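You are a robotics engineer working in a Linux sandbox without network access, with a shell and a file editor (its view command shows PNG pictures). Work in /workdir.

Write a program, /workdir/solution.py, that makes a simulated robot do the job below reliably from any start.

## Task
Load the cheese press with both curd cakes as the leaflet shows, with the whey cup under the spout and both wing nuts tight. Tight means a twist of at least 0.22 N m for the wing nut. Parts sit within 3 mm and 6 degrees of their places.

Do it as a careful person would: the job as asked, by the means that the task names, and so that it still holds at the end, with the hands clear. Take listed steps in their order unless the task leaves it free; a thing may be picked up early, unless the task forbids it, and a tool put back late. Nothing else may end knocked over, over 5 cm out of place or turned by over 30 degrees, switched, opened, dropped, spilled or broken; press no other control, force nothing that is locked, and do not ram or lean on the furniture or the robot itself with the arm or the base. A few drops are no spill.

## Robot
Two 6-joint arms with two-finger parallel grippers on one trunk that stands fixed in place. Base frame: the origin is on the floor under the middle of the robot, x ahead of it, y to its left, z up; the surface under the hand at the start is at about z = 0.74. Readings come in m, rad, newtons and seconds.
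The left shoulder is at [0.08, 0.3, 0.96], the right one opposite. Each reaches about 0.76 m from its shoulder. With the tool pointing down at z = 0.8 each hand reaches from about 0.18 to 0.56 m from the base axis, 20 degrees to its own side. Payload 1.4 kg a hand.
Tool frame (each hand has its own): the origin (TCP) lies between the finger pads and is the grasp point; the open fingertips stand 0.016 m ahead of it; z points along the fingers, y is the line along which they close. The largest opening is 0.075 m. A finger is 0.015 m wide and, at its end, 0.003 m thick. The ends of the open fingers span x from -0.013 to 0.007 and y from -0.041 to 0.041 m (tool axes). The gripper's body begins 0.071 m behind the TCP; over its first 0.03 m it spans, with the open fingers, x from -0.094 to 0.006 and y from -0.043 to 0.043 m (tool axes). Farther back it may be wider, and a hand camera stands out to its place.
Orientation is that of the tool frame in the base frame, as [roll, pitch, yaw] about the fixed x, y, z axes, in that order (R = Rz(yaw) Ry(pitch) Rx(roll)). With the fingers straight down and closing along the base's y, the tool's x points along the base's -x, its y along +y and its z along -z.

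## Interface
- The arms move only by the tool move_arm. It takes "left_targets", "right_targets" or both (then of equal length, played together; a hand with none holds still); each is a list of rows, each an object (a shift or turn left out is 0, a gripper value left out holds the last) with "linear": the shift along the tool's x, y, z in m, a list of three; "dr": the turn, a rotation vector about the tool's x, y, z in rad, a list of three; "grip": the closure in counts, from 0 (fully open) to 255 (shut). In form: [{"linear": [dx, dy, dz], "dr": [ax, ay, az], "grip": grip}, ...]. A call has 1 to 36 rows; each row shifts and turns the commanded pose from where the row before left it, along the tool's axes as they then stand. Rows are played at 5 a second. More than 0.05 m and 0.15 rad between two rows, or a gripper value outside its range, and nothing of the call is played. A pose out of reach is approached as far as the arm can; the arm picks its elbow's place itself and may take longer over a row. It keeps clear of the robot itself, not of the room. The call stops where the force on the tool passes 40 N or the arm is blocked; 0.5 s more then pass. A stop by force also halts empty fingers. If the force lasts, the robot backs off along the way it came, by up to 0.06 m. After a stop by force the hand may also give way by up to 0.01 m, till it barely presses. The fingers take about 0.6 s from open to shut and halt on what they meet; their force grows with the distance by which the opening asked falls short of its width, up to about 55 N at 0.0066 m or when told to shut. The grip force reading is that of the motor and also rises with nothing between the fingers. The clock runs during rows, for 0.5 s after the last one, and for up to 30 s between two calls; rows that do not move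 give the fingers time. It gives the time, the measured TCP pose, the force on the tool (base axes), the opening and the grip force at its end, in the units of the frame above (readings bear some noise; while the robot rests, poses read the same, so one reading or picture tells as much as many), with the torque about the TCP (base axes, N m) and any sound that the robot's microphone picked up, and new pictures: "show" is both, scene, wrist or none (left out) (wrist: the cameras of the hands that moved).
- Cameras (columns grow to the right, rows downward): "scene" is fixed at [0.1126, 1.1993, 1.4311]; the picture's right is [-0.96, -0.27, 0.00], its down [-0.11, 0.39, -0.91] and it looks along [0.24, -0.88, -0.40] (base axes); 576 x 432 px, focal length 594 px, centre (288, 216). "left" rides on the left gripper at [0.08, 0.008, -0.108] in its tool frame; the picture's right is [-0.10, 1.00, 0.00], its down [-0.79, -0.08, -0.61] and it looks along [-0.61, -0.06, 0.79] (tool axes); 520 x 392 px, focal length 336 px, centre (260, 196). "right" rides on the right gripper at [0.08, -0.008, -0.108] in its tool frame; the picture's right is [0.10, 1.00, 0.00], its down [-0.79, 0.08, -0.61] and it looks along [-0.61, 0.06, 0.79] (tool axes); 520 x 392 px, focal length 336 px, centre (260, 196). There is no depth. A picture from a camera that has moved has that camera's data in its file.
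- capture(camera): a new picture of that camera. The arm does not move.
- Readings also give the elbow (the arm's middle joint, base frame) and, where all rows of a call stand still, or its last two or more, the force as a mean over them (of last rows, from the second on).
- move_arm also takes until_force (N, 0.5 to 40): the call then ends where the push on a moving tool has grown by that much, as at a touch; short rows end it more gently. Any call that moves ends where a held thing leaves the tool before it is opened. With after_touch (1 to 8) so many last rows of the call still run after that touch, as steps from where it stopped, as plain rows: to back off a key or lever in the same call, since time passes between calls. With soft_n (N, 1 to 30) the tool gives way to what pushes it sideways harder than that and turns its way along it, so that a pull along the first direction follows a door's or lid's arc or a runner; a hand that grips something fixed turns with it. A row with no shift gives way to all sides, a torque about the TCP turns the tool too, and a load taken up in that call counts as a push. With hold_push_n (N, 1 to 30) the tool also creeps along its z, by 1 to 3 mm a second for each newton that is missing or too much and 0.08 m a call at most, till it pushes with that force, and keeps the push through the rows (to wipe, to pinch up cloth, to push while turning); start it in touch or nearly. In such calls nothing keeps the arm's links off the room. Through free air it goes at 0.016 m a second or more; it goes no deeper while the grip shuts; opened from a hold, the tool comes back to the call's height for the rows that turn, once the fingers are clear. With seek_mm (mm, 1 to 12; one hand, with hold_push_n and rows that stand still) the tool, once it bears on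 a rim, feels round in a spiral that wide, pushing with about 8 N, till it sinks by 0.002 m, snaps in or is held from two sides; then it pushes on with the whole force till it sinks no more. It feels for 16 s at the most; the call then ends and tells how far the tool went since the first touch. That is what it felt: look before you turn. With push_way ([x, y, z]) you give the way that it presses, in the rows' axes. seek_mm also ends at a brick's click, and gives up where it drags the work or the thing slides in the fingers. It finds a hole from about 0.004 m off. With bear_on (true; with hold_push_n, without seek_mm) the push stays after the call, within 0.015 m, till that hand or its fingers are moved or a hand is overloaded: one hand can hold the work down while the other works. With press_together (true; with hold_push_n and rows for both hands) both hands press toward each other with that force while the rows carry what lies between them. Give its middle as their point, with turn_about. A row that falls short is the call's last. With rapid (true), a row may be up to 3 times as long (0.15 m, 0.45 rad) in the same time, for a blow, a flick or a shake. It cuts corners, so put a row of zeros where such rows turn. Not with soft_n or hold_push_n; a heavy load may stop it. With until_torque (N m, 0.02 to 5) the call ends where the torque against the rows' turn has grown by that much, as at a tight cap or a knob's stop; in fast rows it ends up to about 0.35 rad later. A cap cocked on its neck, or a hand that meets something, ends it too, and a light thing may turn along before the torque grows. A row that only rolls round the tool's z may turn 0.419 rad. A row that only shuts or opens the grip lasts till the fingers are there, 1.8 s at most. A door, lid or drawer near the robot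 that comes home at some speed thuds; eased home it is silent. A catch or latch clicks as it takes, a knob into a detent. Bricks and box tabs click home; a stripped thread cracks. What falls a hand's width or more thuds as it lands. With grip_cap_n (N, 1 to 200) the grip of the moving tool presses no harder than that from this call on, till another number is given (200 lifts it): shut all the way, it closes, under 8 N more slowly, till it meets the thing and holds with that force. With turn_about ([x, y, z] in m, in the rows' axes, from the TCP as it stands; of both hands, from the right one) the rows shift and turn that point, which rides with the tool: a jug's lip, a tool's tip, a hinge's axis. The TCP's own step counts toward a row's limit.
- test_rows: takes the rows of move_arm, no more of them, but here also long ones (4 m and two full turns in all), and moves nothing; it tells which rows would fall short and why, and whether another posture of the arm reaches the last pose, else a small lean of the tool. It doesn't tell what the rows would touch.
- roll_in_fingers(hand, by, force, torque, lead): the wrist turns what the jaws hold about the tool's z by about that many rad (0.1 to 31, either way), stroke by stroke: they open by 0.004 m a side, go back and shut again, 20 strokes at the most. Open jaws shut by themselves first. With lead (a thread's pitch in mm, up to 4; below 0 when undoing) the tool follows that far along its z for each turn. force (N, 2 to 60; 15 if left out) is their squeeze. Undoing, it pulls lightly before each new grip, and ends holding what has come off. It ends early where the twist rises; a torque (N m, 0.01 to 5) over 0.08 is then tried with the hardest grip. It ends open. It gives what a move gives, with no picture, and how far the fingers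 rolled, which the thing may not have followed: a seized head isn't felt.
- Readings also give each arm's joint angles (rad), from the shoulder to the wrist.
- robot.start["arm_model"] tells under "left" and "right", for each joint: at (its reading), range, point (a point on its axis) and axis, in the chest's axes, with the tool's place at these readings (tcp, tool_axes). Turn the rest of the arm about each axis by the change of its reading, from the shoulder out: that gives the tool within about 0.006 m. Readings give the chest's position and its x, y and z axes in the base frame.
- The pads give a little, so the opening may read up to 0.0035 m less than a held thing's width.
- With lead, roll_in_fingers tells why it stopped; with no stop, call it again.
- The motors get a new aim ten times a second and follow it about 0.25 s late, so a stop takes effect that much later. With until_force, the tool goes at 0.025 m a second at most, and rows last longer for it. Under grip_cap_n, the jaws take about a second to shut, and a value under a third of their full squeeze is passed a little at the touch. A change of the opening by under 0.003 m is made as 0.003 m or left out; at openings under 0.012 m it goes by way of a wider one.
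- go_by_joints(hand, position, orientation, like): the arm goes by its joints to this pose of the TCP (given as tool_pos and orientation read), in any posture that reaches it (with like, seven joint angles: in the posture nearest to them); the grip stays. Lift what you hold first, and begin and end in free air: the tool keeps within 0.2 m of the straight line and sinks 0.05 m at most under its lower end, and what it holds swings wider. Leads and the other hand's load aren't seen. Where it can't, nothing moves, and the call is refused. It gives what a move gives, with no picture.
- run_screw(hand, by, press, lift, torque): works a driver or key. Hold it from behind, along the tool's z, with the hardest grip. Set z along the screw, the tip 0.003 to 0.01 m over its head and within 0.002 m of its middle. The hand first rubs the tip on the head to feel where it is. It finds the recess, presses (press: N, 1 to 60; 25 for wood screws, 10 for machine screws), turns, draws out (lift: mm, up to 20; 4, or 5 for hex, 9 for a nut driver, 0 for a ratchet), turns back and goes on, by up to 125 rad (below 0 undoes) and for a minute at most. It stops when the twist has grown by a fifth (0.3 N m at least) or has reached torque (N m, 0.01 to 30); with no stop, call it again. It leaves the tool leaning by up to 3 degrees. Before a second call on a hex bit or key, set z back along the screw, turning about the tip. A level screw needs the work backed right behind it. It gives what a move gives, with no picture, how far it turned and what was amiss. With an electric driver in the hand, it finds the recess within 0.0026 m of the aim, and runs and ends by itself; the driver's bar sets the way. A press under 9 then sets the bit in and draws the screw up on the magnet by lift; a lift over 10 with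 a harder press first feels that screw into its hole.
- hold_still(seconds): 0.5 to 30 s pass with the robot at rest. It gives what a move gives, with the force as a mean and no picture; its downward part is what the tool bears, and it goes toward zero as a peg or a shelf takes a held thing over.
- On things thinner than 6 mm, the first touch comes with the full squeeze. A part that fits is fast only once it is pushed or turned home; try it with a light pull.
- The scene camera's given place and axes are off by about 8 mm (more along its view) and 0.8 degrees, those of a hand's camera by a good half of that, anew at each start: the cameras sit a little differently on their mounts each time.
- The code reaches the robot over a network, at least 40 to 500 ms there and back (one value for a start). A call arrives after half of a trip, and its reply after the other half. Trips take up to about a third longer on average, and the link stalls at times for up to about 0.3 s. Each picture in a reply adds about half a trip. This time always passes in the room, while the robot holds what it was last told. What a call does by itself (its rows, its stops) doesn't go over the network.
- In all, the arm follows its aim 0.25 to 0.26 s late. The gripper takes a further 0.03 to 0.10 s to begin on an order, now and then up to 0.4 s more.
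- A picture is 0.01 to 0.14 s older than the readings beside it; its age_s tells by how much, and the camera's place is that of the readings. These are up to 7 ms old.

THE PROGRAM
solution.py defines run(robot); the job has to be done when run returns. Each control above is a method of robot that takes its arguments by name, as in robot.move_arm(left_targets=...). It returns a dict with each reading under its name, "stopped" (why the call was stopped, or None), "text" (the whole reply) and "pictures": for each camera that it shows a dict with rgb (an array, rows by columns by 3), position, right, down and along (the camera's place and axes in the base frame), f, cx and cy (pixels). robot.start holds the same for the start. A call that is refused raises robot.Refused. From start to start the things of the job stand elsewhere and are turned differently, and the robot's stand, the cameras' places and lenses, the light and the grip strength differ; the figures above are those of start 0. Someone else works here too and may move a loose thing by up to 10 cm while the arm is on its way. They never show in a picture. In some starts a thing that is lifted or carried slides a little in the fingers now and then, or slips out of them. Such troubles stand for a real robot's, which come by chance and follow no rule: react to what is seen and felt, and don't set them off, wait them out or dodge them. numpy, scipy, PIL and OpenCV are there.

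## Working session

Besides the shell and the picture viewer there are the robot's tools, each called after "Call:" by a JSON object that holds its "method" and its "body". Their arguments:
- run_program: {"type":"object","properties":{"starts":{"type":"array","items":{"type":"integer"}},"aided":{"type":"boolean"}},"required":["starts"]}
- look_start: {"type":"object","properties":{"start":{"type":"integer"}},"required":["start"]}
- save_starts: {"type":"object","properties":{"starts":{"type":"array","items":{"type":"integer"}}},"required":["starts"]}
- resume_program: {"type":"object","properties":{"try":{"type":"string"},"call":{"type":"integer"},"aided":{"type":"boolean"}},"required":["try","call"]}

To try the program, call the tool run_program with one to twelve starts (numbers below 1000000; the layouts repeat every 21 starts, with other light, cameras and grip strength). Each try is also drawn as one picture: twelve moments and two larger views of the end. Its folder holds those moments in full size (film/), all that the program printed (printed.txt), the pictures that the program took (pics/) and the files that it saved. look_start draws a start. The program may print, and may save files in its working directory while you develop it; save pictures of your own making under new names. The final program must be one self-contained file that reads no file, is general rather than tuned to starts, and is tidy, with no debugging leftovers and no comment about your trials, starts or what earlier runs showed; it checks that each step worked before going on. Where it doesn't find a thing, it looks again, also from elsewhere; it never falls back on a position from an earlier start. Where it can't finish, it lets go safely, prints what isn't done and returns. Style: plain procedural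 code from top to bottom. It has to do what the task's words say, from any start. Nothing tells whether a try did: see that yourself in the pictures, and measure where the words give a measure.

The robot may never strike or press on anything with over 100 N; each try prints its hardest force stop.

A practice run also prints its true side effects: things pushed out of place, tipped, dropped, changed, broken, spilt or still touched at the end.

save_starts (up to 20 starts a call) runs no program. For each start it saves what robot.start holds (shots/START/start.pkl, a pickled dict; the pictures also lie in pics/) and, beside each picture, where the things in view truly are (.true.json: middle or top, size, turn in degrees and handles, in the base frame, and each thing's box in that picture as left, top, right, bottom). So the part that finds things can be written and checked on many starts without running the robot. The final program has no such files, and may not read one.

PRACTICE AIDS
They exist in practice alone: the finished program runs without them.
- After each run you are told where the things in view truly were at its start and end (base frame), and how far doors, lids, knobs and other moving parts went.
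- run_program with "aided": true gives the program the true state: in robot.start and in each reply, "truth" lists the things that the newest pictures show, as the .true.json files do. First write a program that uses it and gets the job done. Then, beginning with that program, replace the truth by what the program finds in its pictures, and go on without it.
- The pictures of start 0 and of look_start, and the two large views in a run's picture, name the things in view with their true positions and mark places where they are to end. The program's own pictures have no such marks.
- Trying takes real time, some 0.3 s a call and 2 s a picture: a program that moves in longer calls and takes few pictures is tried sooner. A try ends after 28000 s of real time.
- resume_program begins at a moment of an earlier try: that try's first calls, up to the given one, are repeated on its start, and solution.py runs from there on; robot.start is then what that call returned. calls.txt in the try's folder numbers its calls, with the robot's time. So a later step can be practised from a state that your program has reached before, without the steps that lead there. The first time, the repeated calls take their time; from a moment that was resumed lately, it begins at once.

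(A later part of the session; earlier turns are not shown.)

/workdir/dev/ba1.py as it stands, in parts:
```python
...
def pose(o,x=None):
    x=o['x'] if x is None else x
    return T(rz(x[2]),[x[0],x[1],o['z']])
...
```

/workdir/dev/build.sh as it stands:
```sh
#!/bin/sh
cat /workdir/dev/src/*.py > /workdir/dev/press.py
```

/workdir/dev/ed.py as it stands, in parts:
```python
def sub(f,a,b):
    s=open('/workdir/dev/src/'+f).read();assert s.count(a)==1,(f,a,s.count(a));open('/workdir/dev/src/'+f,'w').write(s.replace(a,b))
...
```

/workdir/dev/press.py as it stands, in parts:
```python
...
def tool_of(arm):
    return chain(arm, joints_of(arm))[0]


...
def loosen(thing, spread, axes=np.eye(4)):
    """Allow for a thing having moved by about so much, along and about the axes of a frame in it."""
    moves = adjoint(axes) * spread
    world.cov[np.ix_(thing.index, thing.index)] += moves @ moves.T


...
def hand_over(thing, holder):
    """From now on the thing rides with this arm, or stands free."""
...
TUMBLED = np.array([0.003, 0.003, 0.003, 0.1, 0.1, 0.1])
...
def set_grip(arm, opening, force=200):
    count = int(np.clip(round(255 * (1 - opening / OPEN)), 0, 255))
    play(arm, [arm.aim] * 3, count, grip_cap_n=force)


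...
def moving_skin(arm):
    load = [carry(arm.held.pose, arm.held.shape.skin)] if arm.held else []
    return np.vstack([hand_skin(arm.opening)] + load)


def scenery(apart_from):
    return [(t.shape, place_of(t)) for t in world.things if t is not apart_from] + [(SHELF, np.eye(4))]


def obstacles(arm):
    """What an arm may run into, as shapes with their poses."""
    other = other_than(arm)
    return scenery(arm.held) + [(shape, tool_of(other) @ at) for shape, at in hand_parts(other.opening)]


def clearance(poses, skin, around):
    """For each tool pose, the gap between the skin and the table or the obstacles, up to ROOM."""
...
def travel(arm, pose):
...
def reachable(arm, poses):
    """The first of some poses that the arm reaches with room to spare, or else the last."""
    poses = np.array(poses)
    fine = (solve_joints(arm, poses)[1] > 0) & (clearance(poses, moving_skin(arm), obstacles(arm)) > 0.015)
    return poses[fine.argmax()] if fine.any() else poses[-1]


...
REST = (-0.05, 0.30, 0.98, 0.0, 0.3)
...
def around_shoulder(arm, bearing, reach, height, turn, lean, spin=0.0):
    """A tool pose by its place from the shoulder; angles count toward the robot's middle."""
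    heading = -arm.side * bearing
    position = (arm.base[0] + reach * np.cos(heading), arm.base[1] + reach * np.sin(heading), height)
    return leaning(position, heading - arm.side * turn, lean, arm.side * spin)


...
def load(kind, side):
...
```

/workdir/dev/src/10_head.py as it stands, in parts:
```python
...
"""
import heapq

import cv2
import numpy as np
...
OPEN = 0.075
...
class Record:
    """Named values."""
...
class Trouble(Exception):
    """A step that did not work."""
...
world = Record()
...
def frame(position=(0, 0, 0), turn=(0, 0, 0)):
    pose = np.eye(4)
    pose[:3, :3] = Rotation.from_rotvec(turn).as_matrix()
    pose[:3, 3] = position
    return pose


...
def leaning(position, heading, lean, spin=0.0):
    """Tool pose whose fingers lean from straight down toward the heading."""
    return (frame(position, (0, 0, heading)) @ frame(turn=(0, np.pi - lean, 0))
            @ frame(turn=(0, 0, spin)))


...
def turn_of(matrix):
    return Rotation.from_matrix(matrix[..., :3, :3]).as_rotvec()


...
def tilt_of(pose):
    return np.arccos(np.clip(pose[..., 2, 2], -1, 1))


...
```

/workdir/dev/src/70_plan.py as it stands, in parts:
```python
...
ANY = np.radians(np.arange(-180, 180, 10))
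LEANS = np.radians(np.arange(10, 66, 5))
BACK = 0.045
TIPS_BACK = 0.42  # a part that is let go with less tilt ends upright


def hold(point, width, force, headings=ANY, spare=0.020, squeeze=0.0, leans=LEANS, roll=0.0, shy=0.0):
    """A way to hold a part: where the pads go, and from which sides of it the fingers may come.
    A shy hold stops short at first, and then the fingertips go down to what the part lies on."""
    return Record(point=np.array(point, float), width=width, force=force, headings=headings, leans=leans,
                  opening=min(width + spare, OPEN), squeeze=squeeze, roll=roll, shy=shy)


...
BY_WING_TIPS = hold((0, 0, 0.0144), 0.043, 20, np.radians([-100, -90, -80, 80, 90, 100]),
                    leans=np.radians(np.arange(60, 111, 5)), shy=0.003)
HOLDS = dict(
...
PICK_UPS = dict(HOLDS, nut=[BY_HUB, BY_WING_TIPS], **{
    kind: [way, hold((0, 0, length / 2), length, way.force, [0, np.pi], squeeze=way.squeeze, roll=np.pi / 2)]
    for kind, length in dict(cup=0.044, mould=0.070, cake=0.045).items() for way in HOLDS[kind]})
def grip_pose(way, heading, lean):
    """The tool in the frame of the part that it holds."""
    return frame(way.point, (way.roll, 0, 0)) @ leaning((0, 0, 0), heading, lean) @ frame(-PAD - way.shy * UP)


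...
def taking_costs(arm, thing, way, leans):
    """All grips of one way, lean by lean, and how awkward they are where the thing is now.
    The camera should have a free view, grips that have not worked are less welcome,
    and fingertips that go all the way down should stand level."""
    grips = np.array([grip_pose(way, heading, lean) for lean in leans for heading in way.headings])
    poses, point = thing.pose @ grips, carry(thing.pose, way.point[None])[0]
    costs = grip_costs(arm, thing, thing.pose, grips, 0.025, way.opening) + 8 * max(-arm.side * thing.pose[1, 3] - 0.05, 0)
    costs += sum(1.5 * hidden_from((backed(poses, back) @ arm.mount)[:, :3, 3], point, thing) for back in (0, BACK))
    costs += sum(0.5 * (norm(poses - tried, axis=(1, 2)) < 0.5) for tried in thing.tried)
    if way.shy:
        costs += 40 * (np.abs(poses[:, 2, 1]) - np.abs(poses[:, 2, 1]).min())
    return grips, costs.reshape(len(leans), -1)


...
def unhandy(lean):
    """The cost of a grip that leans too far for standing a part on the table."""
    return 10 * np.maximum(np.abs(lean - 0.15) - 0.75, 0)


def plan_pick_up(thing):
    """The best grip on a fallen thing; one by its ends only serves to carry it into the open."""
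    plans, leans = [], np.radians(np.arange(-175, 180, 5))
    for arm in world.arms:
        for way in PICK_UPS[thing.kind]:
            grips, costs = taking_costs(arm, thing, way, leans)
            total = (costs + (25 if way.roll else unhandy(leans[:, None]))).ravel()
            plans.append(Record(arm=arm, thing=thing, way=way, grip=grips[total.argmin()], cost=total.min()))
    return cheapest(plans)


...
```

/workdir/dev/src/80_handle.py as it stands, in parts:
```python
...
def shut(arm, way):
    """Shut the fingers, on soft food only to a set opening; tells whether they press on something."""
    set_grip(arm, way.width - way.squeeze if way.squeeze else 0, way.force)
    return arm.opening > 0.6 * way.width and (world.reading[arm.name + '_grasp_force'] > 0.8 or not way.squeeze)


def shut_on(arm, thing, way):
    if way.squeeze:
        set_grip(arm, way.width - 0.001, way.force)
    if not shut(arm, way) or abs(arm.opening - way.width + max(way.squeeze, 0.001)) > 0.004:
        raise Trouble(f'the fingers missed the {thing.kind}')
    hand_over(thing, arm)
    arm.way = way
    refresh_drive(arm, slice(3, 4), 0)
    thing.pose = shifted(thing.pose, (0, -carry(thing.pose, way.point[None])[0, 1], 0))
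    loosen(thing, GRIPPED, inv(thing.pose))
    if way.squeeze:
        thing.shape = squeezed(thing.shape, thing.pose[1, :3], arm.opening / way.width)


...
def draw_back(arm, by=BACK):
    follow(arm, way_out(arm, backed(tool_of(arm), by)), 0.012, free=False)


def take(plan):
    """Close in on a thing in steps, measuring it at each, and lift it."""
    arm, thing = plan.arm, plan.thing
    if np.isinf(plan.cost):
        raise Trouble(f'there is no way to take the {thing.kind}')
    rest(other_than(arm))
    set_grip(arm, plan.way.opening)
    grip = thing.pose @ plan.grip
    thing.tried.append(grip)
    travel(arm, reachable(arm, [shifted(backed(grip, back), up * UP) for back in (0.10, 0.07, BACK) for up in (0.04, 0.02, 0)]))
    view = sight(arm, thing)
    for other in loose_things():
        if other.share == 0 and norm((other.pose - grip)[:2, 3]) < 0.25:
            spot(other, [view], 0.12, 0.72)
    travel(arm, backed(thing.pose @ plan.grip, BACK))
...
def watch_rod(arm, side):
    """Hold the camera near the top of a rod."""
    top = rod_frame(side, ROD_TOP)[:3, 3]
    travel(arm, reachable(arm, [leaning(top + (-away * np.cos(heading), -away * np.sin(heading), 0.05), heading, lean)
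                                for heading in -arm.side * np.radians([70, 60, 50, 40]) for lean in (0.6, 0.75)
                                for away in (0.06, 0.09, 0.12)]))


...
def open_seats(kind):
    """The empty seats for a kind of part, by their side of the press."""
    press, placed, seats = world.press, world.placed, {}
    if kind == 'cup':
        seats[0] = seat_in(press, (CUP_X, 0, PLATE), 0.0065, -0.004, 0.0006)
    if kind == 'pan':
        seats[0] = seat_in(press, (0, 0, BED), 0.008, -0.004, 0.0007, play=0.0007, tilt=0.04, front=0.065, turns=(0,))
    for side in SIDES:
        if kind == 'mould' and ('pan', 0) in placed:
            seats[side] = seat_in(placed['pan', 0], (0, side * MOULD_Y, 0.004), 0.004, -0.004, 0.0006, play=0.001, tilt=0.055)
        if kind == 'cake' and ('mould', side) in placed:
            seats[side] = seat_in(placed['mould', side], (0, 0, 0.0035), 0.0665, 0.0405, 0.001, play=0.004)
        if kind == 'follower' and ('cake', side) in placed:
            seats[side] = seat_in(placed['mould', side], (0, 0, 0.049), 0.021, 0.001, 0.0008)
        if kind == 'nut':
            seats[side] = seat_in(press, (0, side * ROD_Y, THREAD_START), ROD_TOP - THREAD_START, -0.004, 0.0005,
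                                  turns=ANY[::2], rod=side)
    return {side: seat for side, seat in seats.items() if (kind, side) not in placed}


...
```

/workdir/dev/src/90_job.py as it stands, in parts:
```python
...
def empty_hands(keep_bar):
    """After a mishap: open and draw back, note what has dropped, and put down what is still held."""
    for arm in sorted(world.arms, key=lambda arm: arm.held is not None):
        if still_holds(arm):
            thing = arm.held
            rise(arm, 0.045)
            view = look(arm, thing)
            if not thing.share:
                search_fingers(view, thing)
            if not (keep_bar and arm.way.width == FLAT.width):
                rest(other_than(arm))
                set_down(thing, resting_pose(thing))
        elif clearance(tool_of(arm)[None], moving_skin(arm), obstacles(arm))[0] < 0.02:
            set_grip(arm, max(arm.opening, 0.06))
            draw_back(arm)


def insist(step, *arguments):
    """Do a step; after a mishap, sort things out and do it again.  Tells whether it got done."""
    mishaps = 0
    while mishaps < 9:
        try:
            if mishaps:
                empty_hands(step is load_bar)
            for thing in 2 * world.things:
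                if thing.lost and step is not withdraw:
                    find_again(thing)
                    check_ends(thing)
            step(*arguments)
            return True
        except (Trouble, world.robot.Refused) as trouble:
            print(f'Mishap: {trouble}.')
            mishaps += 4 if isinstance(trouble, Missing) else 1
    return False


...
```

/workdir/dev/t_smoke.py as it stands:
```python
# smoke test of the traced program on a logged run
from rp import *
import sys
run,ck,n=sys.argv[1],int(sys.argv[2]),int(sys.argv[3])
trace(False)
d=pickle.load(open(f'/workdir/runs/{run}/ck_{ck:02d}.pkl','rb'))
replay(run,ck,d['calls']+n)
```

```bash
cd /workdir; for s in 205 206 200 207; do echo == $s; awk '/DROP/{p=1} p' runs/040_start$s/trace.txt | grep "TAKE \|TROUBLE\|grip (0,\|FOUND\|RESTING\|SETDOWN\|PUT\|SWIVEL\|DROP\|settle False" | grep -v "test drop\|grip (0, 20) -> 0.0 " | cut -c1-190 | sed 's/ t=[0-9]* w=[0-9]*//; s/the commanded pose is now the measured one//; s/nut est //' | head -46; done
```

```text
== 205
[61] DROP [ 510.6 -280.3  998.8] yaw -66.0 tilt 52.8 | true [ 518. -275.  999.] yaw -67.0 tilt 53
[82]  FOUND [ 468.  -303.1  761.2] yaw 132.8 tilt 90.6 | true [ 477. -299.  760.] yaw -47.0 tilt 90
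[82]  TAKE nut r 2.1 w43 l13 h135 [ 468.  -303.1  761.2] yaw 132.8 tilt 90.6 | true [ 477. -299.  760.] yaw -47.0 tilt 90
[96]  grip (0, 20) -> 0.0424 16.0
[100]  TROUBLE the left arm fell short of its aim < insist load put watch_rod travel follow play
[103]  grip (0, 20) -> 0.0424 16.0
[106]  RESTING [325.  10. 749.] tilt 90 hand z [ 0. -0. -1.]
[108] DROP [475.3 -11.9 933.1] yaw 82.5 tilt 20.9 | true [482.  -9. 933.] yaw -99.0 tilt 23
[122]  FOUND [496.   48.7 811.9] yaw 67.2 tilt 89.5 | true [505.  53. 811.] yaw 74.0 tilt 90
[124]  FOUND pan est [555.8 274.4 748.8] yaw 7.1 tilt 0.0 | true [566. 279. 749.] yaw -83.0 tilt 0
[124]  TAKE nut r 14.3 w43 l16 h-21 [495.9  48.6 811.9] yaw 67.2 tilt 89.5 | true [505.  53. 811.] yaw 74.0 tilt 90
[129]  TROUBLE the nut is not where it was < insist load fetch take sight
[133]  FOUND [496.   48.7 811.9] yaw 67.7 tilt 89.3 | true [505.  53. 811.] yaw 74.0 tilt 90
[133]  TAKE nut r 14.8 w43 l16 h-19 [496.   48.7 811.9] yaw 67.7 tilt 89.3 | true [505.  53. 811.] yaw 74.0 tilt 90
[139]  TROUBLE the right arm fell short of its aim < insist load fetch take travel follow play
[139]  TAKE nut l 16.2 w43 l41 h-14 [496.3  49.6 811.5] yaw 73.8 tilt 89.2 | true [505.  53. 811.] yaw 74.0 tilt 90
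[153]  settle False 5 calls [ 1.  -3.8  1.2] [ -5. -18.  -5.]
[157]  settle False 3 calls [0.4 1.8 1.1] [-1.  4.  1.]
[158]  grip (0, 20) -> 0.03 0.2
[158]  TROUBLE the fingers missed the nut < insist load fetch take shut_on
[160]  TAKE nut l 16.7 w43 l40 h-14 [496.2  49.4 811.9] yaw 74.3 tilt 89.6 | true [520.  48. 811.] yaw 74.0 tilt 90
[177]  TROUBLE the fingers missed the nut < insist load fetch take shut_on
[179]  TAKE nut l 16.2 w43 l36 h-17 [508.9  43.4 813.1] yaw 70.0 tilt 89.5 | true [559.  59. 811.] yaw 173.0 tilt 90
[182]  TROUBLE the nut is not where it was < insist load fetch take sight
[196]  FOUND [549.3  54.6 811.7] yaw 173.0 tilt 90.5 | true [559.  59. 811.] yaw 173.0 tilt 90
[196]  TAKE nut l 10.4 w43 l8 h-11 [549.3  54.6 811.7] yaw 173.0 tilt 90.5 | true [559.  59. 811.] yaw 173.0 tilt 90
[204]  TROUBLE the left arm did not get to where it was sent < insist load fetch take follow
== 206
[105] DROP [ 512.3 -279.7  930.9] yaw -60.9 tilt 55.9 | true [ 512. -275.  931.] yaw -60.0 tilt 57
[126]  FOUND [ 418.9 -303.9  749.2] yaw -113.2 tilt 91.2 | true [ 417. -302.  749.] yaw -109.0 tilt 90
[126]  TAKE nut r 6.1 w43 l31 h-29 [ 418.9 -303.9  749.2] yaw -113.2 tilt 91.2 | true [ 417. -302.  749.] yaw -109.0 tilt 90
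[131]  TROUBLE the nut is not where it was < insist load fetch take sight
[136]  FOUND [ 418.7 -303.9  749.2] yaw -113.1 tilt 91.3 | true [ 417. -302.  749.] yaw -109.0 tilt 90
[136]  TAKE nut r 6.7 w43 l31 h-29 [ 418.7 -303.9  749.2] yaw -113.1 tilt 91.3 | true [ 417. -302.  749.] yaw -109.0 tilt 90
[143]  TROUBLE the nut is not where it was < insist load fetch take sight
[148]  FOUND [ 418.8 -303.9  749. ] yaw -113.0 tilt 91.3 | true [ 417. -302.  749.] yaw -109.0 tilt 90
[148]  TAKE nut r 7.1 w43 l31 h-28 [ 418.8 -303.9  749. ] yaw -113.0 tilt 91.3 | true [ 417. -302.  749.] yaw -109.0 tilt 90
[162]  grip (0, 20) -> 0.0214 0.1
[162]  TROUBLE the fingers missed the nut < insist load fetch take shut_on
[164]  TAKE nut r 7.5 w43 l31 h-28 [ 418.8 -303.8  749. ] yaw -112.9 tilt 91.2 | true [ 435. -304.  748.] yaw -129.0 tilt 125
[176]  settle False 3 calls [1.5 0.1 2.6] [-4. -5. -1.]
[177]  grip (0, 20) -> 0.0139 17.1
[177]  TROUBLE the fingers missed the nut < insist load fetch take shut_on
[179]  TAKE nut r 7.3 w43 l36 h-29 [ 432.8 -303.2  748.7] yaw -115.1 tilt 91.2 | true [ 443. -296.  748.] yaw -168.0 tilt 125
[182]  TROUBLE the nut is not where it was < insist load fetch take sight
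[193]  FOUND [ 444.3 -298.3  748.6] yaw -168.4 tilt 124.8 | true [ 443. -296.  748.] yaw -168.0 tilt 125
[193]  TAKE nut r 12.3 w43 l25 h-79 [ 444.3 -298.3  748.6] yaw -168.4 tilt 124.8 | true [ 443. -296.  748.] yaw -168.0 tilt 125
[208]  settle False 3 calls [2.  0.3 1.8] [ 1. -3. -2.]
[209]  grip (0, 20) -> 0.0427 18.2
[211]  RESTING [335.  10. 749.] tilt 90 hand z [-0.09 -0.15 -0.98]
[219]  SETDOWN [326.3  -0.4 748.8] yaw -26.7 tilt 88.8 | true [324.   2. 749.] yaw -30.0 tilt 90
[219]  TAKE nut r 2.8 w43 l44 h61 [326.3  -0.4 748.8] yaw -26.7 tilt 88.8 | true [324.   2. 749.] yaw -30.0 tilt 90
[232]  grip (0, 20) -> 0.0262 0.2
[232]  TROUBLE the fingers missed the nut < insist load fetch take shut_on
[234]  TAKE nut l 2.4 w43 l34 h56 [326.3  -0.9 750.1] yaw -27.3 tilt 88.3 | true [320.  17. 749.] yaw -65.0 tilt 90
[238]  TROUBLE the nut is not where it was < insist load fetch take sight
[239]  TROUBLE the left arm cannot reach that far < insist empty_hands draw_back way_out straight through
[251]  FOUND [323.9  13.6 747.9] yaw -63.4 tilt 88.6 | true [320.  17. 749.] yaw -65.0 tilt 90
[251]  TAKE nut l 5.9 w43 l9 h16 [323.9  13.6 747.9] yaw -63.4 tilt 88.6 | true [320.  17. 749.] yaw -65.0 tilt 90
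[267]  settle False 3 calls [ 0.3 -0.1  2.5] [12. -7. -1.]
[268]  grip (0, 20) -> 0.0419 17.4
[270]  RESTING [322.   7. 749.] tilt 84 hand z [-0.07  0.06 -1.  ]
[278]  SETDOWN [329.7  -2.5 748.2] yaw 49.1 tilt 90.1 | true [327.   0. 749.] yaw 50.0 tilt 90
[278]  TAKE nut r 1.7 w43 l8 h87 [329.7  -2.5 748.2] yaw 49.1 tilt 90.1 | true [327.   0. 749.] yaw 50.0 tilt 90
[293]  settle False 3 calls [-0.  -0.1  2.1] [-5.  1.  1.]
[294]  grip (0, 20) -> 0.0424 17.2
[304]  settle False 4 calls [-0.   0.2  2. ] [ -1. -18.  18.]
[319]  PUT [ 539.7 -103.4  943.5] yaw 161.4 tilt 3.2 | true [ 538. -100.  943.] yaw 164.0 tilt 0
== 200
[61] DROP [ 505.3 -319.4  867.8] yaw -67.1 tilt 1.4 | true [ 515. -317.  868.] yaw -67.0 tilt 1
[66]  FOUND [ 506.3 -318.8  751.1] yaw -65.3 tilt 0.0 | true [ 515. -317.  751.] yaw -65.0 tilt 0
[66]  TAKE nut r 1.2 w44 l30 h-24 [ 470.2 -484.5  751. ] yaw 65.9 tilt 0.0 | true [ 480. -482.  751.] yaw -114.0 tilt 0
[71]  TROUBLE the nut is not where it was < insist load fetch take sight
[78]  FOUND [ 395.6 -444.5  751. ] yaw 57.1 tilt 0.0 | true [ 405. -443.  751.] yaw -118.0 tilt 0
[78]  TAKE nut r 1.9 w44 l30 h-33 [ 395.6 -444.5  751. ] yaw 57.1 tilt 0.0 | true [ 405. -443.  751.] yaw -118.0 tilt 0
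[88]  grip (0, 20) -> 0.0426 20.1
[92] DROP [ 453.9 -394.9  895.2] yaw 73.3 tilt 52.1 | true [ 463. -393.  895.] yaw -106.0 tilt 52
[99]  FOUND [ 385.2 -410.5  751. ] yaw -40.5 tilt 0.0 | true [ 394. -408.  751.] yaw -40.0 tilt 0
[99]  TAKE nut r 3.6 w18 l25 h-75 [ 506.5 -319.   751.1] yaw -65.1 tilt 0.0 | true [ 515. -317.  751.] yaw -65.0 tilt 0
[108]  grip (0, 30) -> 0.0165 31.0
[118]  settle False 4 calls [-4.4 -1.6 -2.1] [-12.  15.  82.]
[124]  settle False 4 calls [-3.1 -1.1  1.7] [-4.  7. 41.]
[130]  settle False 4 calls [-1.7 -0.7 -0.3] [-10.   7.  82.]
[136]  settle False 4 calls [1.4 0.6 1.4] [-2. -3. 48.]
[142]  settle False 4 calls [ 0.4 -0.9  2.1] [-4.  1. 46.]
[149]  PUT [ 529.6 -102.2  943.7] yaw 39.9 tilt 0.2 | true [ 538. -100.  943.] yaw 51.0 tilt 0
== 207
[60] DROP [ 565.7 -289.4  851.6] yaw 86.2 tilt 0.8 | true [ 561. -291.  852.] yaw -96.0 tilt 1
[65]  FOUND [ 565.8 -288.9  751. ] yaw 84.7 tilt 0.0 | true [ 561. -291.  751.] yaw -97.0 tilt 0
[65]  TAKE nut r 3.5 w18 l30 h-85 [ 565.8 -288.9  751. ] yaw 84.7 tilt 0.0 | true [ 561. -291.  751.] yaw -97.0 tilt 0
[78]  grip (0, 30) -> 0.0167 25.4
[82] DROP [ 536.6 -149.8  924.1] yaw 142.0 tilt 56.1 | true [ 533. -154.  925.] yaw -40.0 tilt 57
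[84]  grip (0, 30) -> 0.0 34.6
[95]  FOUND [ 593.  -215.3  748.8] yaw 143.7 tilt 89.8 | true [ 589. -218.  749.] yaw 143.0 tilt 90
[95]  TAKE nut r 10.8 w43 l13 h13 [ 593.  -215.3  748.8] yaw 143.7 tilt 89.8 | true [ 589. -218.  749.] yaw 143.0 tilt 90
[110]  settle False 3 calls [ 1.4 -0.4  2.1] [  1. -12.   1.]
[111]  grip (0, 20) -> 0.0427 17.1
[113]  RESTING [324. -10. 749.] tilt 91 hand z [ 0.09  0.15 -0.98]
[120]  SETDOWN [327.1  -0.3 748.4] yaw 151.6 tilt 90.9 | true [326.  -1. 749.] yaw 150.0 tilt 90
[120]  TAKE nut r 1.7 w43 l9 h-71 [327.1  -0.3 748.4] yaw 151.6 tilt 90.9 | true [326.  -1. 749.] yaw 150.0 tilt 90
[132]  settle False 3 calls [1.1 1.7 2.2] [11. -4. -1.]
[133]  grip (0, 20) -> 0.0425 17.0
[155]  settle False 4 calls [-0.6 -0.6  1.7] [ 4. -2.  4.]
[161]  settle False 4 calls [-0.1  0.4  1.5] [11. -3.  4.]
[174]  PUT [540.  -47.5 944.9] yaw 140.7 tilt 0.4 | true [538. -50. 943.] yaw 140.0 tilt 0
```

```bash
cd /workdir; python3 - <<'EOF'
import pickle,numpy as np
np.set_printoptions(precision=1,suppress=True,linewidth=170)
for s,side,c in ((201,'left',113),(204,'right',85),(201,'left',143),(204,'right',138),(202,'right',89),(201,'right',89)):
    L=pickle.load(open(f'/workdir/runs/040_start{s}/log.pkl','rb'))
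    print(s,c)
    for k in range(c-5,c+1):
        m,kw,r=L[k]
        if side+'_tool_pos' in r: print('   ',k,np.array(r[side+'_tool_pos'])*1e3,np.array(r[side+'_contact_force']),r[side+'_grip_width'])
EOF
```

```text
201 113
    108 [324.5 105.8 763.1] [-0.4 -0.3  0.2] 0.0631
    109 [324.7 106.  763.1] [-0.6 -0.6  0.2] 0.0502
    110 [324.7 105.9 760.2] [-1.8 -0.3  2.4] 0.0502
    111 [324.7 105.8 760.3] [-0.8 -1.4  2.8] 0.0502
    112 [324.6 105.8 760.2] [-0.2 -0.6  2.7] 0.0502
    113 [325.  105.9 760.6] [ 0.6 -1.7  1.5] 0.0118
204 85
    80 [ 440.4 -450.9  763.2] [ 0.6 -0.8 -0.4] 0.063
    81 [ 440.8 -450.6  763.3] [ 1.  -1.2 -0.3] 0.0501
    82 [ 440.7 -450.4  760.3] [-1.   0.5  3. ] 0.0498
    83 [ 440.4 -451.   760.2] [-0.7  0.   1.8] 0.0498
    84 [ 440.5 -450.7  760.1] [-1.2  0.   2.2] 0.0498
    85 [ 440.3 -450.6  760.2] [-0.6  0.9  0.2] 0.0118
201 143
    138 [319.5 129.7 763.7] [-0.6 -0.7 -0.6] 0.0631
    139 [319.4 129.5 763.7] [-0.4 -0.6 -0.3] 0.0502
    140 [320.8 128.4 760.9] [-1.5  0.4  5.8] 0.0502
    141 [320.5 128.  760.9] [-1.4  0.8  4.5] 0.0502
    142 [320.6 128.2 760.9] [-1.9  0.9  4.6] 0.0502
    143 [320.4 128.4 760.8] [-0.5  0.5  0.7] 0.0426
204 138
    133 [ 467.3 -445.   765.4] [ 2.7 -0.3  0.2] 0.0627
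    134 [ 466.8 -445.   765.3] [-0.4 -0.3 -0.2] 0.0496
    135 [ 464.  -444.   758.6] [ 2.7 -2.5  1.7] 0.0496
    136 [ 463.1 -443.8  758.2] [-3.2  0.8  0.6] 0.0496
    137 [ 463.9 -444.3  758.5] [ 2.4 -0.8  0.5] 0.0496
    138 [ 463.9 -444.5  758.5] [ 3.  -0.8 -0.1] 0.0426
202 89
    84 [ 489.4 -360.4  767.7] [ 0.6 -1.3 -1.3] 0.0625
    85 [ 489.3 -360.9  767.6] [ 0.8 -0.3  0.1] 0.0503
    86 [ 490.9 -360.4  763.2] [0.4 1.  1.4] 0.0503
    87 [ 491.3 -360.1  763.2] [2.2 0.9 2.9] 0.0503
    88 [ 491.3 -360.4  763.1] [1.7 1.  2.7] 0.0503
    89 [ 491.4 -360.2  763.1] [1.6 0.2 0.5] 0.0425
201 89
    84 [ 352.  -315.2  762.3] [0.3 0.8 0.2] 0.0631
    85 [ 352.1 -315.2  762.4] [-0.5 -0.5  0. ] 0.0498
    86 [ 354.6 -315.5  758.5] [ 0.3 -1.1  0.9] 0.0498
    87 [ 353.  -314.3  757.8] [ 0.4 -0.7  0.8] 0.0498
    88 [ 352.4 -314.9  757.6] [ 0.  -0.2  0.6] 0.0498
    89 [ 352.5 -314.9  757.7] [0.7 0.7 0.6] 0.0426
```

```bash
cd /workdir; cp -r dev/src dev/src_v8; python3 - <<'EOF'
import sys; sys.path.insert(0,'dev')
from ed import *
f='70_plan.py'
sub(f,"TIPS_BACK = 0.42","TIPS_BACK = 0.55")
sub(f,'''def hold(point, width, force, headings=ANY, spare=0.020, squeeze=0.0, leans=LEANS, roll=0.0, shy=0.0):
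    """A way to hold a part: where the pads go, and from which sides of it the fingers may come.
    A shy hold stops short at first, and then the fingertips go down to what the part lies on."""
    return Record(point=np.array(point, float), width=width, force=force, headings=headings, leans=leans,
                  opening=min(width + spare, OPEN), squeeze=squeeze, roll=roll, shy=shy)
''','''def hold(point, width, force, headings=ANY, spare=0.020, squeeze=0.0, leans=LEANS, turn=None, shy=0.0, doubt=0.004):
    """A way to hold a part: where the pads go, and from which sides of it the fingers may come.
    A shy hold stops short at first, and then the fingertips go down to what the part lies on.
    One that is turned from the part's own axes only serves to carry a fallen part into the open."""
    return Record(point=np.array(point, float), width=width, force=force, headings=headings, leans=leans,
                  opening=min(width + spare, OPEN), squeeze=squeeze, turn=turn or (0, 0, 0), shy=shy, doubt=doubt)
''')
sub(f,"leans=np.radians(np.arange(60, 111, 5)), shy=0.003)","leans=np.radians(np.arange(60, 96, 5)), shy=0.003)")
sub(f,"squeeze=way.squeeze, roll=np.pi / 2)]","squeeze=way.squeeze, turn=(np.pi / 2, 0, 0))]")
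sub(f,"turn=None, shy","turn=(0, 0, 0), shy")
sub(f,"turn=turn or (0, 0, 0), shy","turn=turn, shy")
sub(f,"frame(way.point, (way.roll, 0, 0))","frame(way.point, way.turn)")
sub(f,'''        costs += 40 * (np.abs(poses[:, 2, 1]) - np.abs(poses[:, 2, 1]).min())
''','''        costs += 40 * (np.abs(poses[:, 2, 1]) - np.abs(poses[:, 2, 1]).min())
        costs += 70 * abs(thing.pose[2, 0]) * np.maximum(np.pi - 0.28 - tilt_of(poses), 0)
''')
sub(f,"and fingertips that go all the way down should stand level.","and fingertips that go all the way down should stand level, and upright where one side is low.")
sub(f,'''    """The best grip on a fallen thing; one by its ends only serves to carry it into the open."""
    plans, leans = [], np.radians(np.arange(-175, 180, 5))
    for arm in world.arms:
        for way in PICK_UPS[thing.kind]:
            grips, costs = taking_costs(arm, thing, way, leans)
            total = (costs + (25 if way.roll else unhandy(leans[:, None]))).ravel()
''','''    """The best grip on a fallen thing; a nut may be pinched however it lies."""
    plans, leans = [], np.radians(np.arange(-175, 180, 5))
    pinch = hold((0, 0, 0.009), 0.005, 20, ANY[::2], spare=0.055, turn=turn_of(inv(thing.pose)), doubt=0.045)
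    for arm in world.arms:
        for way in PICK_UPS[thing.kind] + [pinch] * (thing.kind == 'nut'):
            grips, costs = taking_costs(arm, thing, way, leans)
            total = (costs + (25 if any(way.turn) else unhandy(leans[:, None]))).ravel()
''')
f='80_handle.py'
sub(f,'''    if not shut(arm, way) or abs(arm.opening - way.width + max(way.squeeze, 0.001)) > 0.004:
        raise Trouble(f'the fingers missed the {thing.kind}')
    hand_over(thing, arm)
    arm.way = way
''','''    if not shut(arm, way) or abs(arm.opening - way.width + max(way.squeeze, 0.001)) > way.doubt:
        loosen(thing, TUMBLED)
        thing.lost = True
        raise Trouble(f'the fingers missed the {thing.kind}')
    hand_over(thing, arm)
    arm.way = way if arm.opening < way.width + 0.004 else Record(**{**vars(way), 'width': arm.opening})
''')
sub(f,'''    if np.isinf(plan.cost):
        raise Trouble(f'there is no way to take the {thing.kind}')
''','''    if np.isinf(plan.cost):
        thing.lost = True
        raise Trouble(f'there is no way to take the {thing.kind}')
''')
sub(f,'''    travel(arm, reachable(arm, [leaning(top + (-away * np.cos(heading), -away * np.sin(heading), 0.05), heading, lean)
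                                for heading in -arm.side * np.radians([70, 60, 50, 40]) for lean in (0.6, 0.75)
                                for away in (0.06, 0.09, 0.12)]))
''','''    poses = [leaning(top + (-away * np.cos(heading), -away * np.sin(heading), 0.05), heading, lean)
             for aways in ((0.06, 0.09, 0.12), (0.16, 0.2)) for heading in -arm.side * np.radians([70, 60, 50, 40])
             for lean in (0.6, 0.75) for away in aways]
    travel(arm, reachable(arm, poses + [around_shoulder(arm, *REST)]))
''')
sub(f,'''    """Hold the camera near the top of a rod."""''','''    """Hold the camera near the top of a rod, if the other hand leaves room for it."""''')
sub(f,"                                  turns=ANY[::2], rod=side)","                                  tilt=0.2, turns=ANY[::2], rod=side)")
f='90_job.py'
sub(f,'''        elif clearance(tool_of(arm)[None], moving_skin(arm), obstacles(arm))[0] < 0.02:
            set_grip(arm, max(arm.opening, 0.06))
            draw_back(arm)
''','''        elif clearance(tool_of(arm)[None], moving_skin(arm), scenery(None))[0] < 0.02:
            set_grip(arm, max(arm.opening, 0.06))
            with suppress(Trouble):
                draw_back(arm)
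''')
sub(f,"while mishaps < 9:","while mishaps < 15:")
sub(f,"mishaps += 4 if","mishaps += 5 if")
sub('10_head.py',"import heapq\n","import heapq\nfrom contextlib import suppress\n")
EOF
sh dev/build.sh; grep -n "def loosen" -A12 dev/src/*.py | cut -d- -f3- ; grep -n "def measure(" -A48 dev/src/40_vision.py | cut -d- -f2-; grep -n "def reset_thing" -A14 dev/src/*.py | cut -d- -f3-
```

```text
dev/src/30_arm.py:180:def loosen(thing, spread, axes=np.eye(4)):
    """Allow for a thing having moved by about so much, along and about the axes of a frame in it."""
    moves = adjoint(axes) * spread
    world.cov[np.ix_(thing.index, thing.index)] += moves @ moves.T


def tie_to_press(thing, pose, spread):
    """Forget what was known of a thing but that it has this pose on the press, within so much."""
    change = np.eye(len(world.cov))
    change[thing.index] = adjoint(inv(pose)) @ thing_twists(world.press)
    thing.pose, world.cov = world.press.pose @ pose, change @ world.cov @ change.T
    loosen(thing, spread)

210:def measure(view, thing, least=0.65, heeded=False):
    """Update the filter from one thing in a view; gives the share of its edges that was found.
    A heeded thing that fits badly where it should be is tried again as if it had shifted."""
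    seen = inv(camera_of(view)) @ place_of(thing)
    twists = camera_twists(view.arm, seen, thing_twists(thing))
    prior, others = twists @ world.cov @ twists.T + MISFIT, blockers(view, thing)
    fit = fit_edges(view, thing.shape, seen, prior, others)
    if fit is None:
        return None
    if heeded and thing.kind == 'bar' and not thing.done:
        again = fit_edges(view, thing.shape, seen, prior + np.diag(LENGTHWISE ** 2), others)
        if again and again.share > max(least, fit.share + 0.08):
            loosen(thing, LENGTHWISE)
            fit, prior = again, prior + np.diag(LENGTHWISE ** 2)
    if heeded and thing.kind != 'press' and fit.count > 30:
        spread, axes = (SLIPPED, inv(thing.pose)) if thing.holder else (NUDGED, frame(turn=-turn_of(thing.pose)))
        moves = adjoint(axes) * spread
        again = fit_edges(view, thing.shape, seen, prior + moves @ moves.T, others) if fit.share < 0.7 else None
        if again and again.share > max(least + 0.08, fit.share + 0.15):
            loosen(thing, spread, axes)
            fit = again
        elif fit.surprise > 4 and fit.share > least + 0.05:
            loosen(thing, spread / 4, axes)
            fit.surprise /= 2
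    if fit.share < least or fit.surprise > (6 if heeded else 4):
        return 0.0 if fit.count > 30 and fit.share < 0.5 else None
    learn(fit, twists)
    return fit.share


def measure_fingers(view):
    """The camera's mount follows from where the open fingers show."""
    arm = view.arm
    lines = [line * (1, s, 1) + (0, s * view.opening / 2, 0) for s in SIDES for line in (FINGER_EDGE[1:], FINGER_BACK)]
    shape = model(block(np.eye(4, 3) * 0.001, lines))
    seen = inv(mount_of(arm))
    twists = camera_twists(arm, seen, tool_twists(arm))
    fit = fit_edges(view, shape, seen, twists @ world.cov @ twists.T + MISFIT, [])
    if fit is None or fit.share < 0.45:
        return False
    learn(fit, twists)
    return True


dev/src/30_arm.py:154:def reset_thing(thing, pose, spread, holder=None):
    """Forget what was known: the pose is in the holder's tool frame, or in the base frame."""
    thing.pose, thing.holder = pose, holder
    world.cov[thing.index] = 0
    world.cov[:, thing.index] = 0
    world.cov[np.ix_(thing.index, thing.index)] = np.diag(np.square(spread)) if np.ndim(spread) == 1 else spread


def place_of(thing):
    return tool_of(thing.holder) @ thing.pose if thing.holder else thing.pose


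def on_press(thing):
    return inv(world.press.pose) @ place_of(thing)
```

```bash
cd /workdir; cat solution.py; ls runs | tail -20; ls dev dev/src; wc -l dev/press.py
```

```text
import sys; sys.path.insert(0,'/workdir/dev')
from drops import *
def run(robot):
    n=start_number();r=np.random.default_rng(n)
    P.STEPS[:]=[P.STEPS[0],P.STEPS[10]]
    inject(dict(nut=[(r.uniform(0.25,0.55),r.uniform(0.8,1.4)),(r.uniform(0.25,0.55),r.uniform(0.8,1.4))]),n)
    go(robot,[])
038_start46
039_start109
039_start200
039_start201
039_start202
039_start203
039_start204
039_start205
039_start206
039_start207
039_start208
039_start46
040_start200
040_start201
040_start202
040_start203
040_start204
040_start205
040_start206
040_start207
dev:
__pycache__
ba0.py
ba1.py
ba2.py
build.sh
crop.py
d1.pkl
d2.pkl
drops.py
dv.py
ed.py
edge.py
ex1.py
fallback_035.py
fing.py
gz.py
kin1.py
lib0.py
lib1.py
m.png
m2.png
mont.py
plot.py
pp.py
press.py
press_v3.py
press_v4.py
rep.py
rep_010_start1.pkl
rep_010_start14.pkl
rep_010_start2.pkl
rep_011_start0.pkl
rep_011_start1.pkl
rp.py
seq.py
shapes.py
src
src_v1
src_v2
src_v3
src_v4
src_v5
src_v6
src_v7
src_v8
steps.py
t.py
t1.py
t2.py
t_al.py
t_bar.py
t_bar2.py
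t_cal.py
t_drop.py
t_ends.py
t_ends2.py
t_ends3.py
t_err.py
t_fall.py
t_fall2.py
t_feas.py
t_fing.py
t_kp.py
t_lag.py
t_len.py
t_meet.py
t_nut.py
t_plan.py
t_rep.py
t_rep2.py
t_rep3.py
t_shape.py
t_shape2.py
t_shape3.py
t_shape4.py
t_shape5.py
t_shape6.py
t_smoke.py
t_thr.py
t_tips.py
t_up.py
t_views.py
t_wall.py
t_z.py
wrap_drops.py
wrap_plain.py
z.png
z2.png
zoom.py

dev/src:
10_head.py
20_shapes.py
25_parts.py
30_arm.py
40_vision.py
45_search.py
47_fallen.py
50_motion.py
60_look.py
70_plan.py
80_handle.py
84_bar.py
86_nuts.py
90_job.py
2332 dev/press.py
```

```bash
cd /workdir; sh dev/build.sh; cd dev; timeout 500 python3 t_smoke.py 039_start46 11 22 2>&1 | tail -20
```

```text
[473 t=865 w=0]  grip (0.06,) -> 0.0596 0.0
[475 t=867 w=1]  look l mou0.87 mou0.86 fol0.83 fol0.87 bar0.79 nut0.88
[479 t=878 w=2]  settle True 1 calls [-1.2  0.8  0.8] [-10.   3.  -4.]
[480 t=883 w=2]  grip (0, 15) -> 0.0156 15.3
[482 t=890 w=2]  grip (0.06,) -> 0.06 0.0
[484 t=895 w=3]  STROKE l [ 0.   -2.58] 0.007 nut est [536.8 159.3 943.9] yaw 113.7 tilt 0.1 | true [538. 150. 943.] yaw -68.0 tilt 0
[486 t=903 w=3]  settle True 1 calls [ 0.6 -0.2  0.5] [-22.   9.  -4.]
[487 t=906 w=3]  grip (0, 15) -> 0.038 9.8
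[488 t=907 w=3]  grip (0, 55) -> 0.0152 58.7
[490 t=911 w=3]  grip (0.06,) -> 0.0592 0.1
[492 t=915 w=4]  STROKE l [ 0.   -1.15] 0.0068 nut est [536.7 159.4 943.7] yaw 47.9 tilt 0.1 | true [538. 150. 943.] yaw -131.0 tilt 0
```

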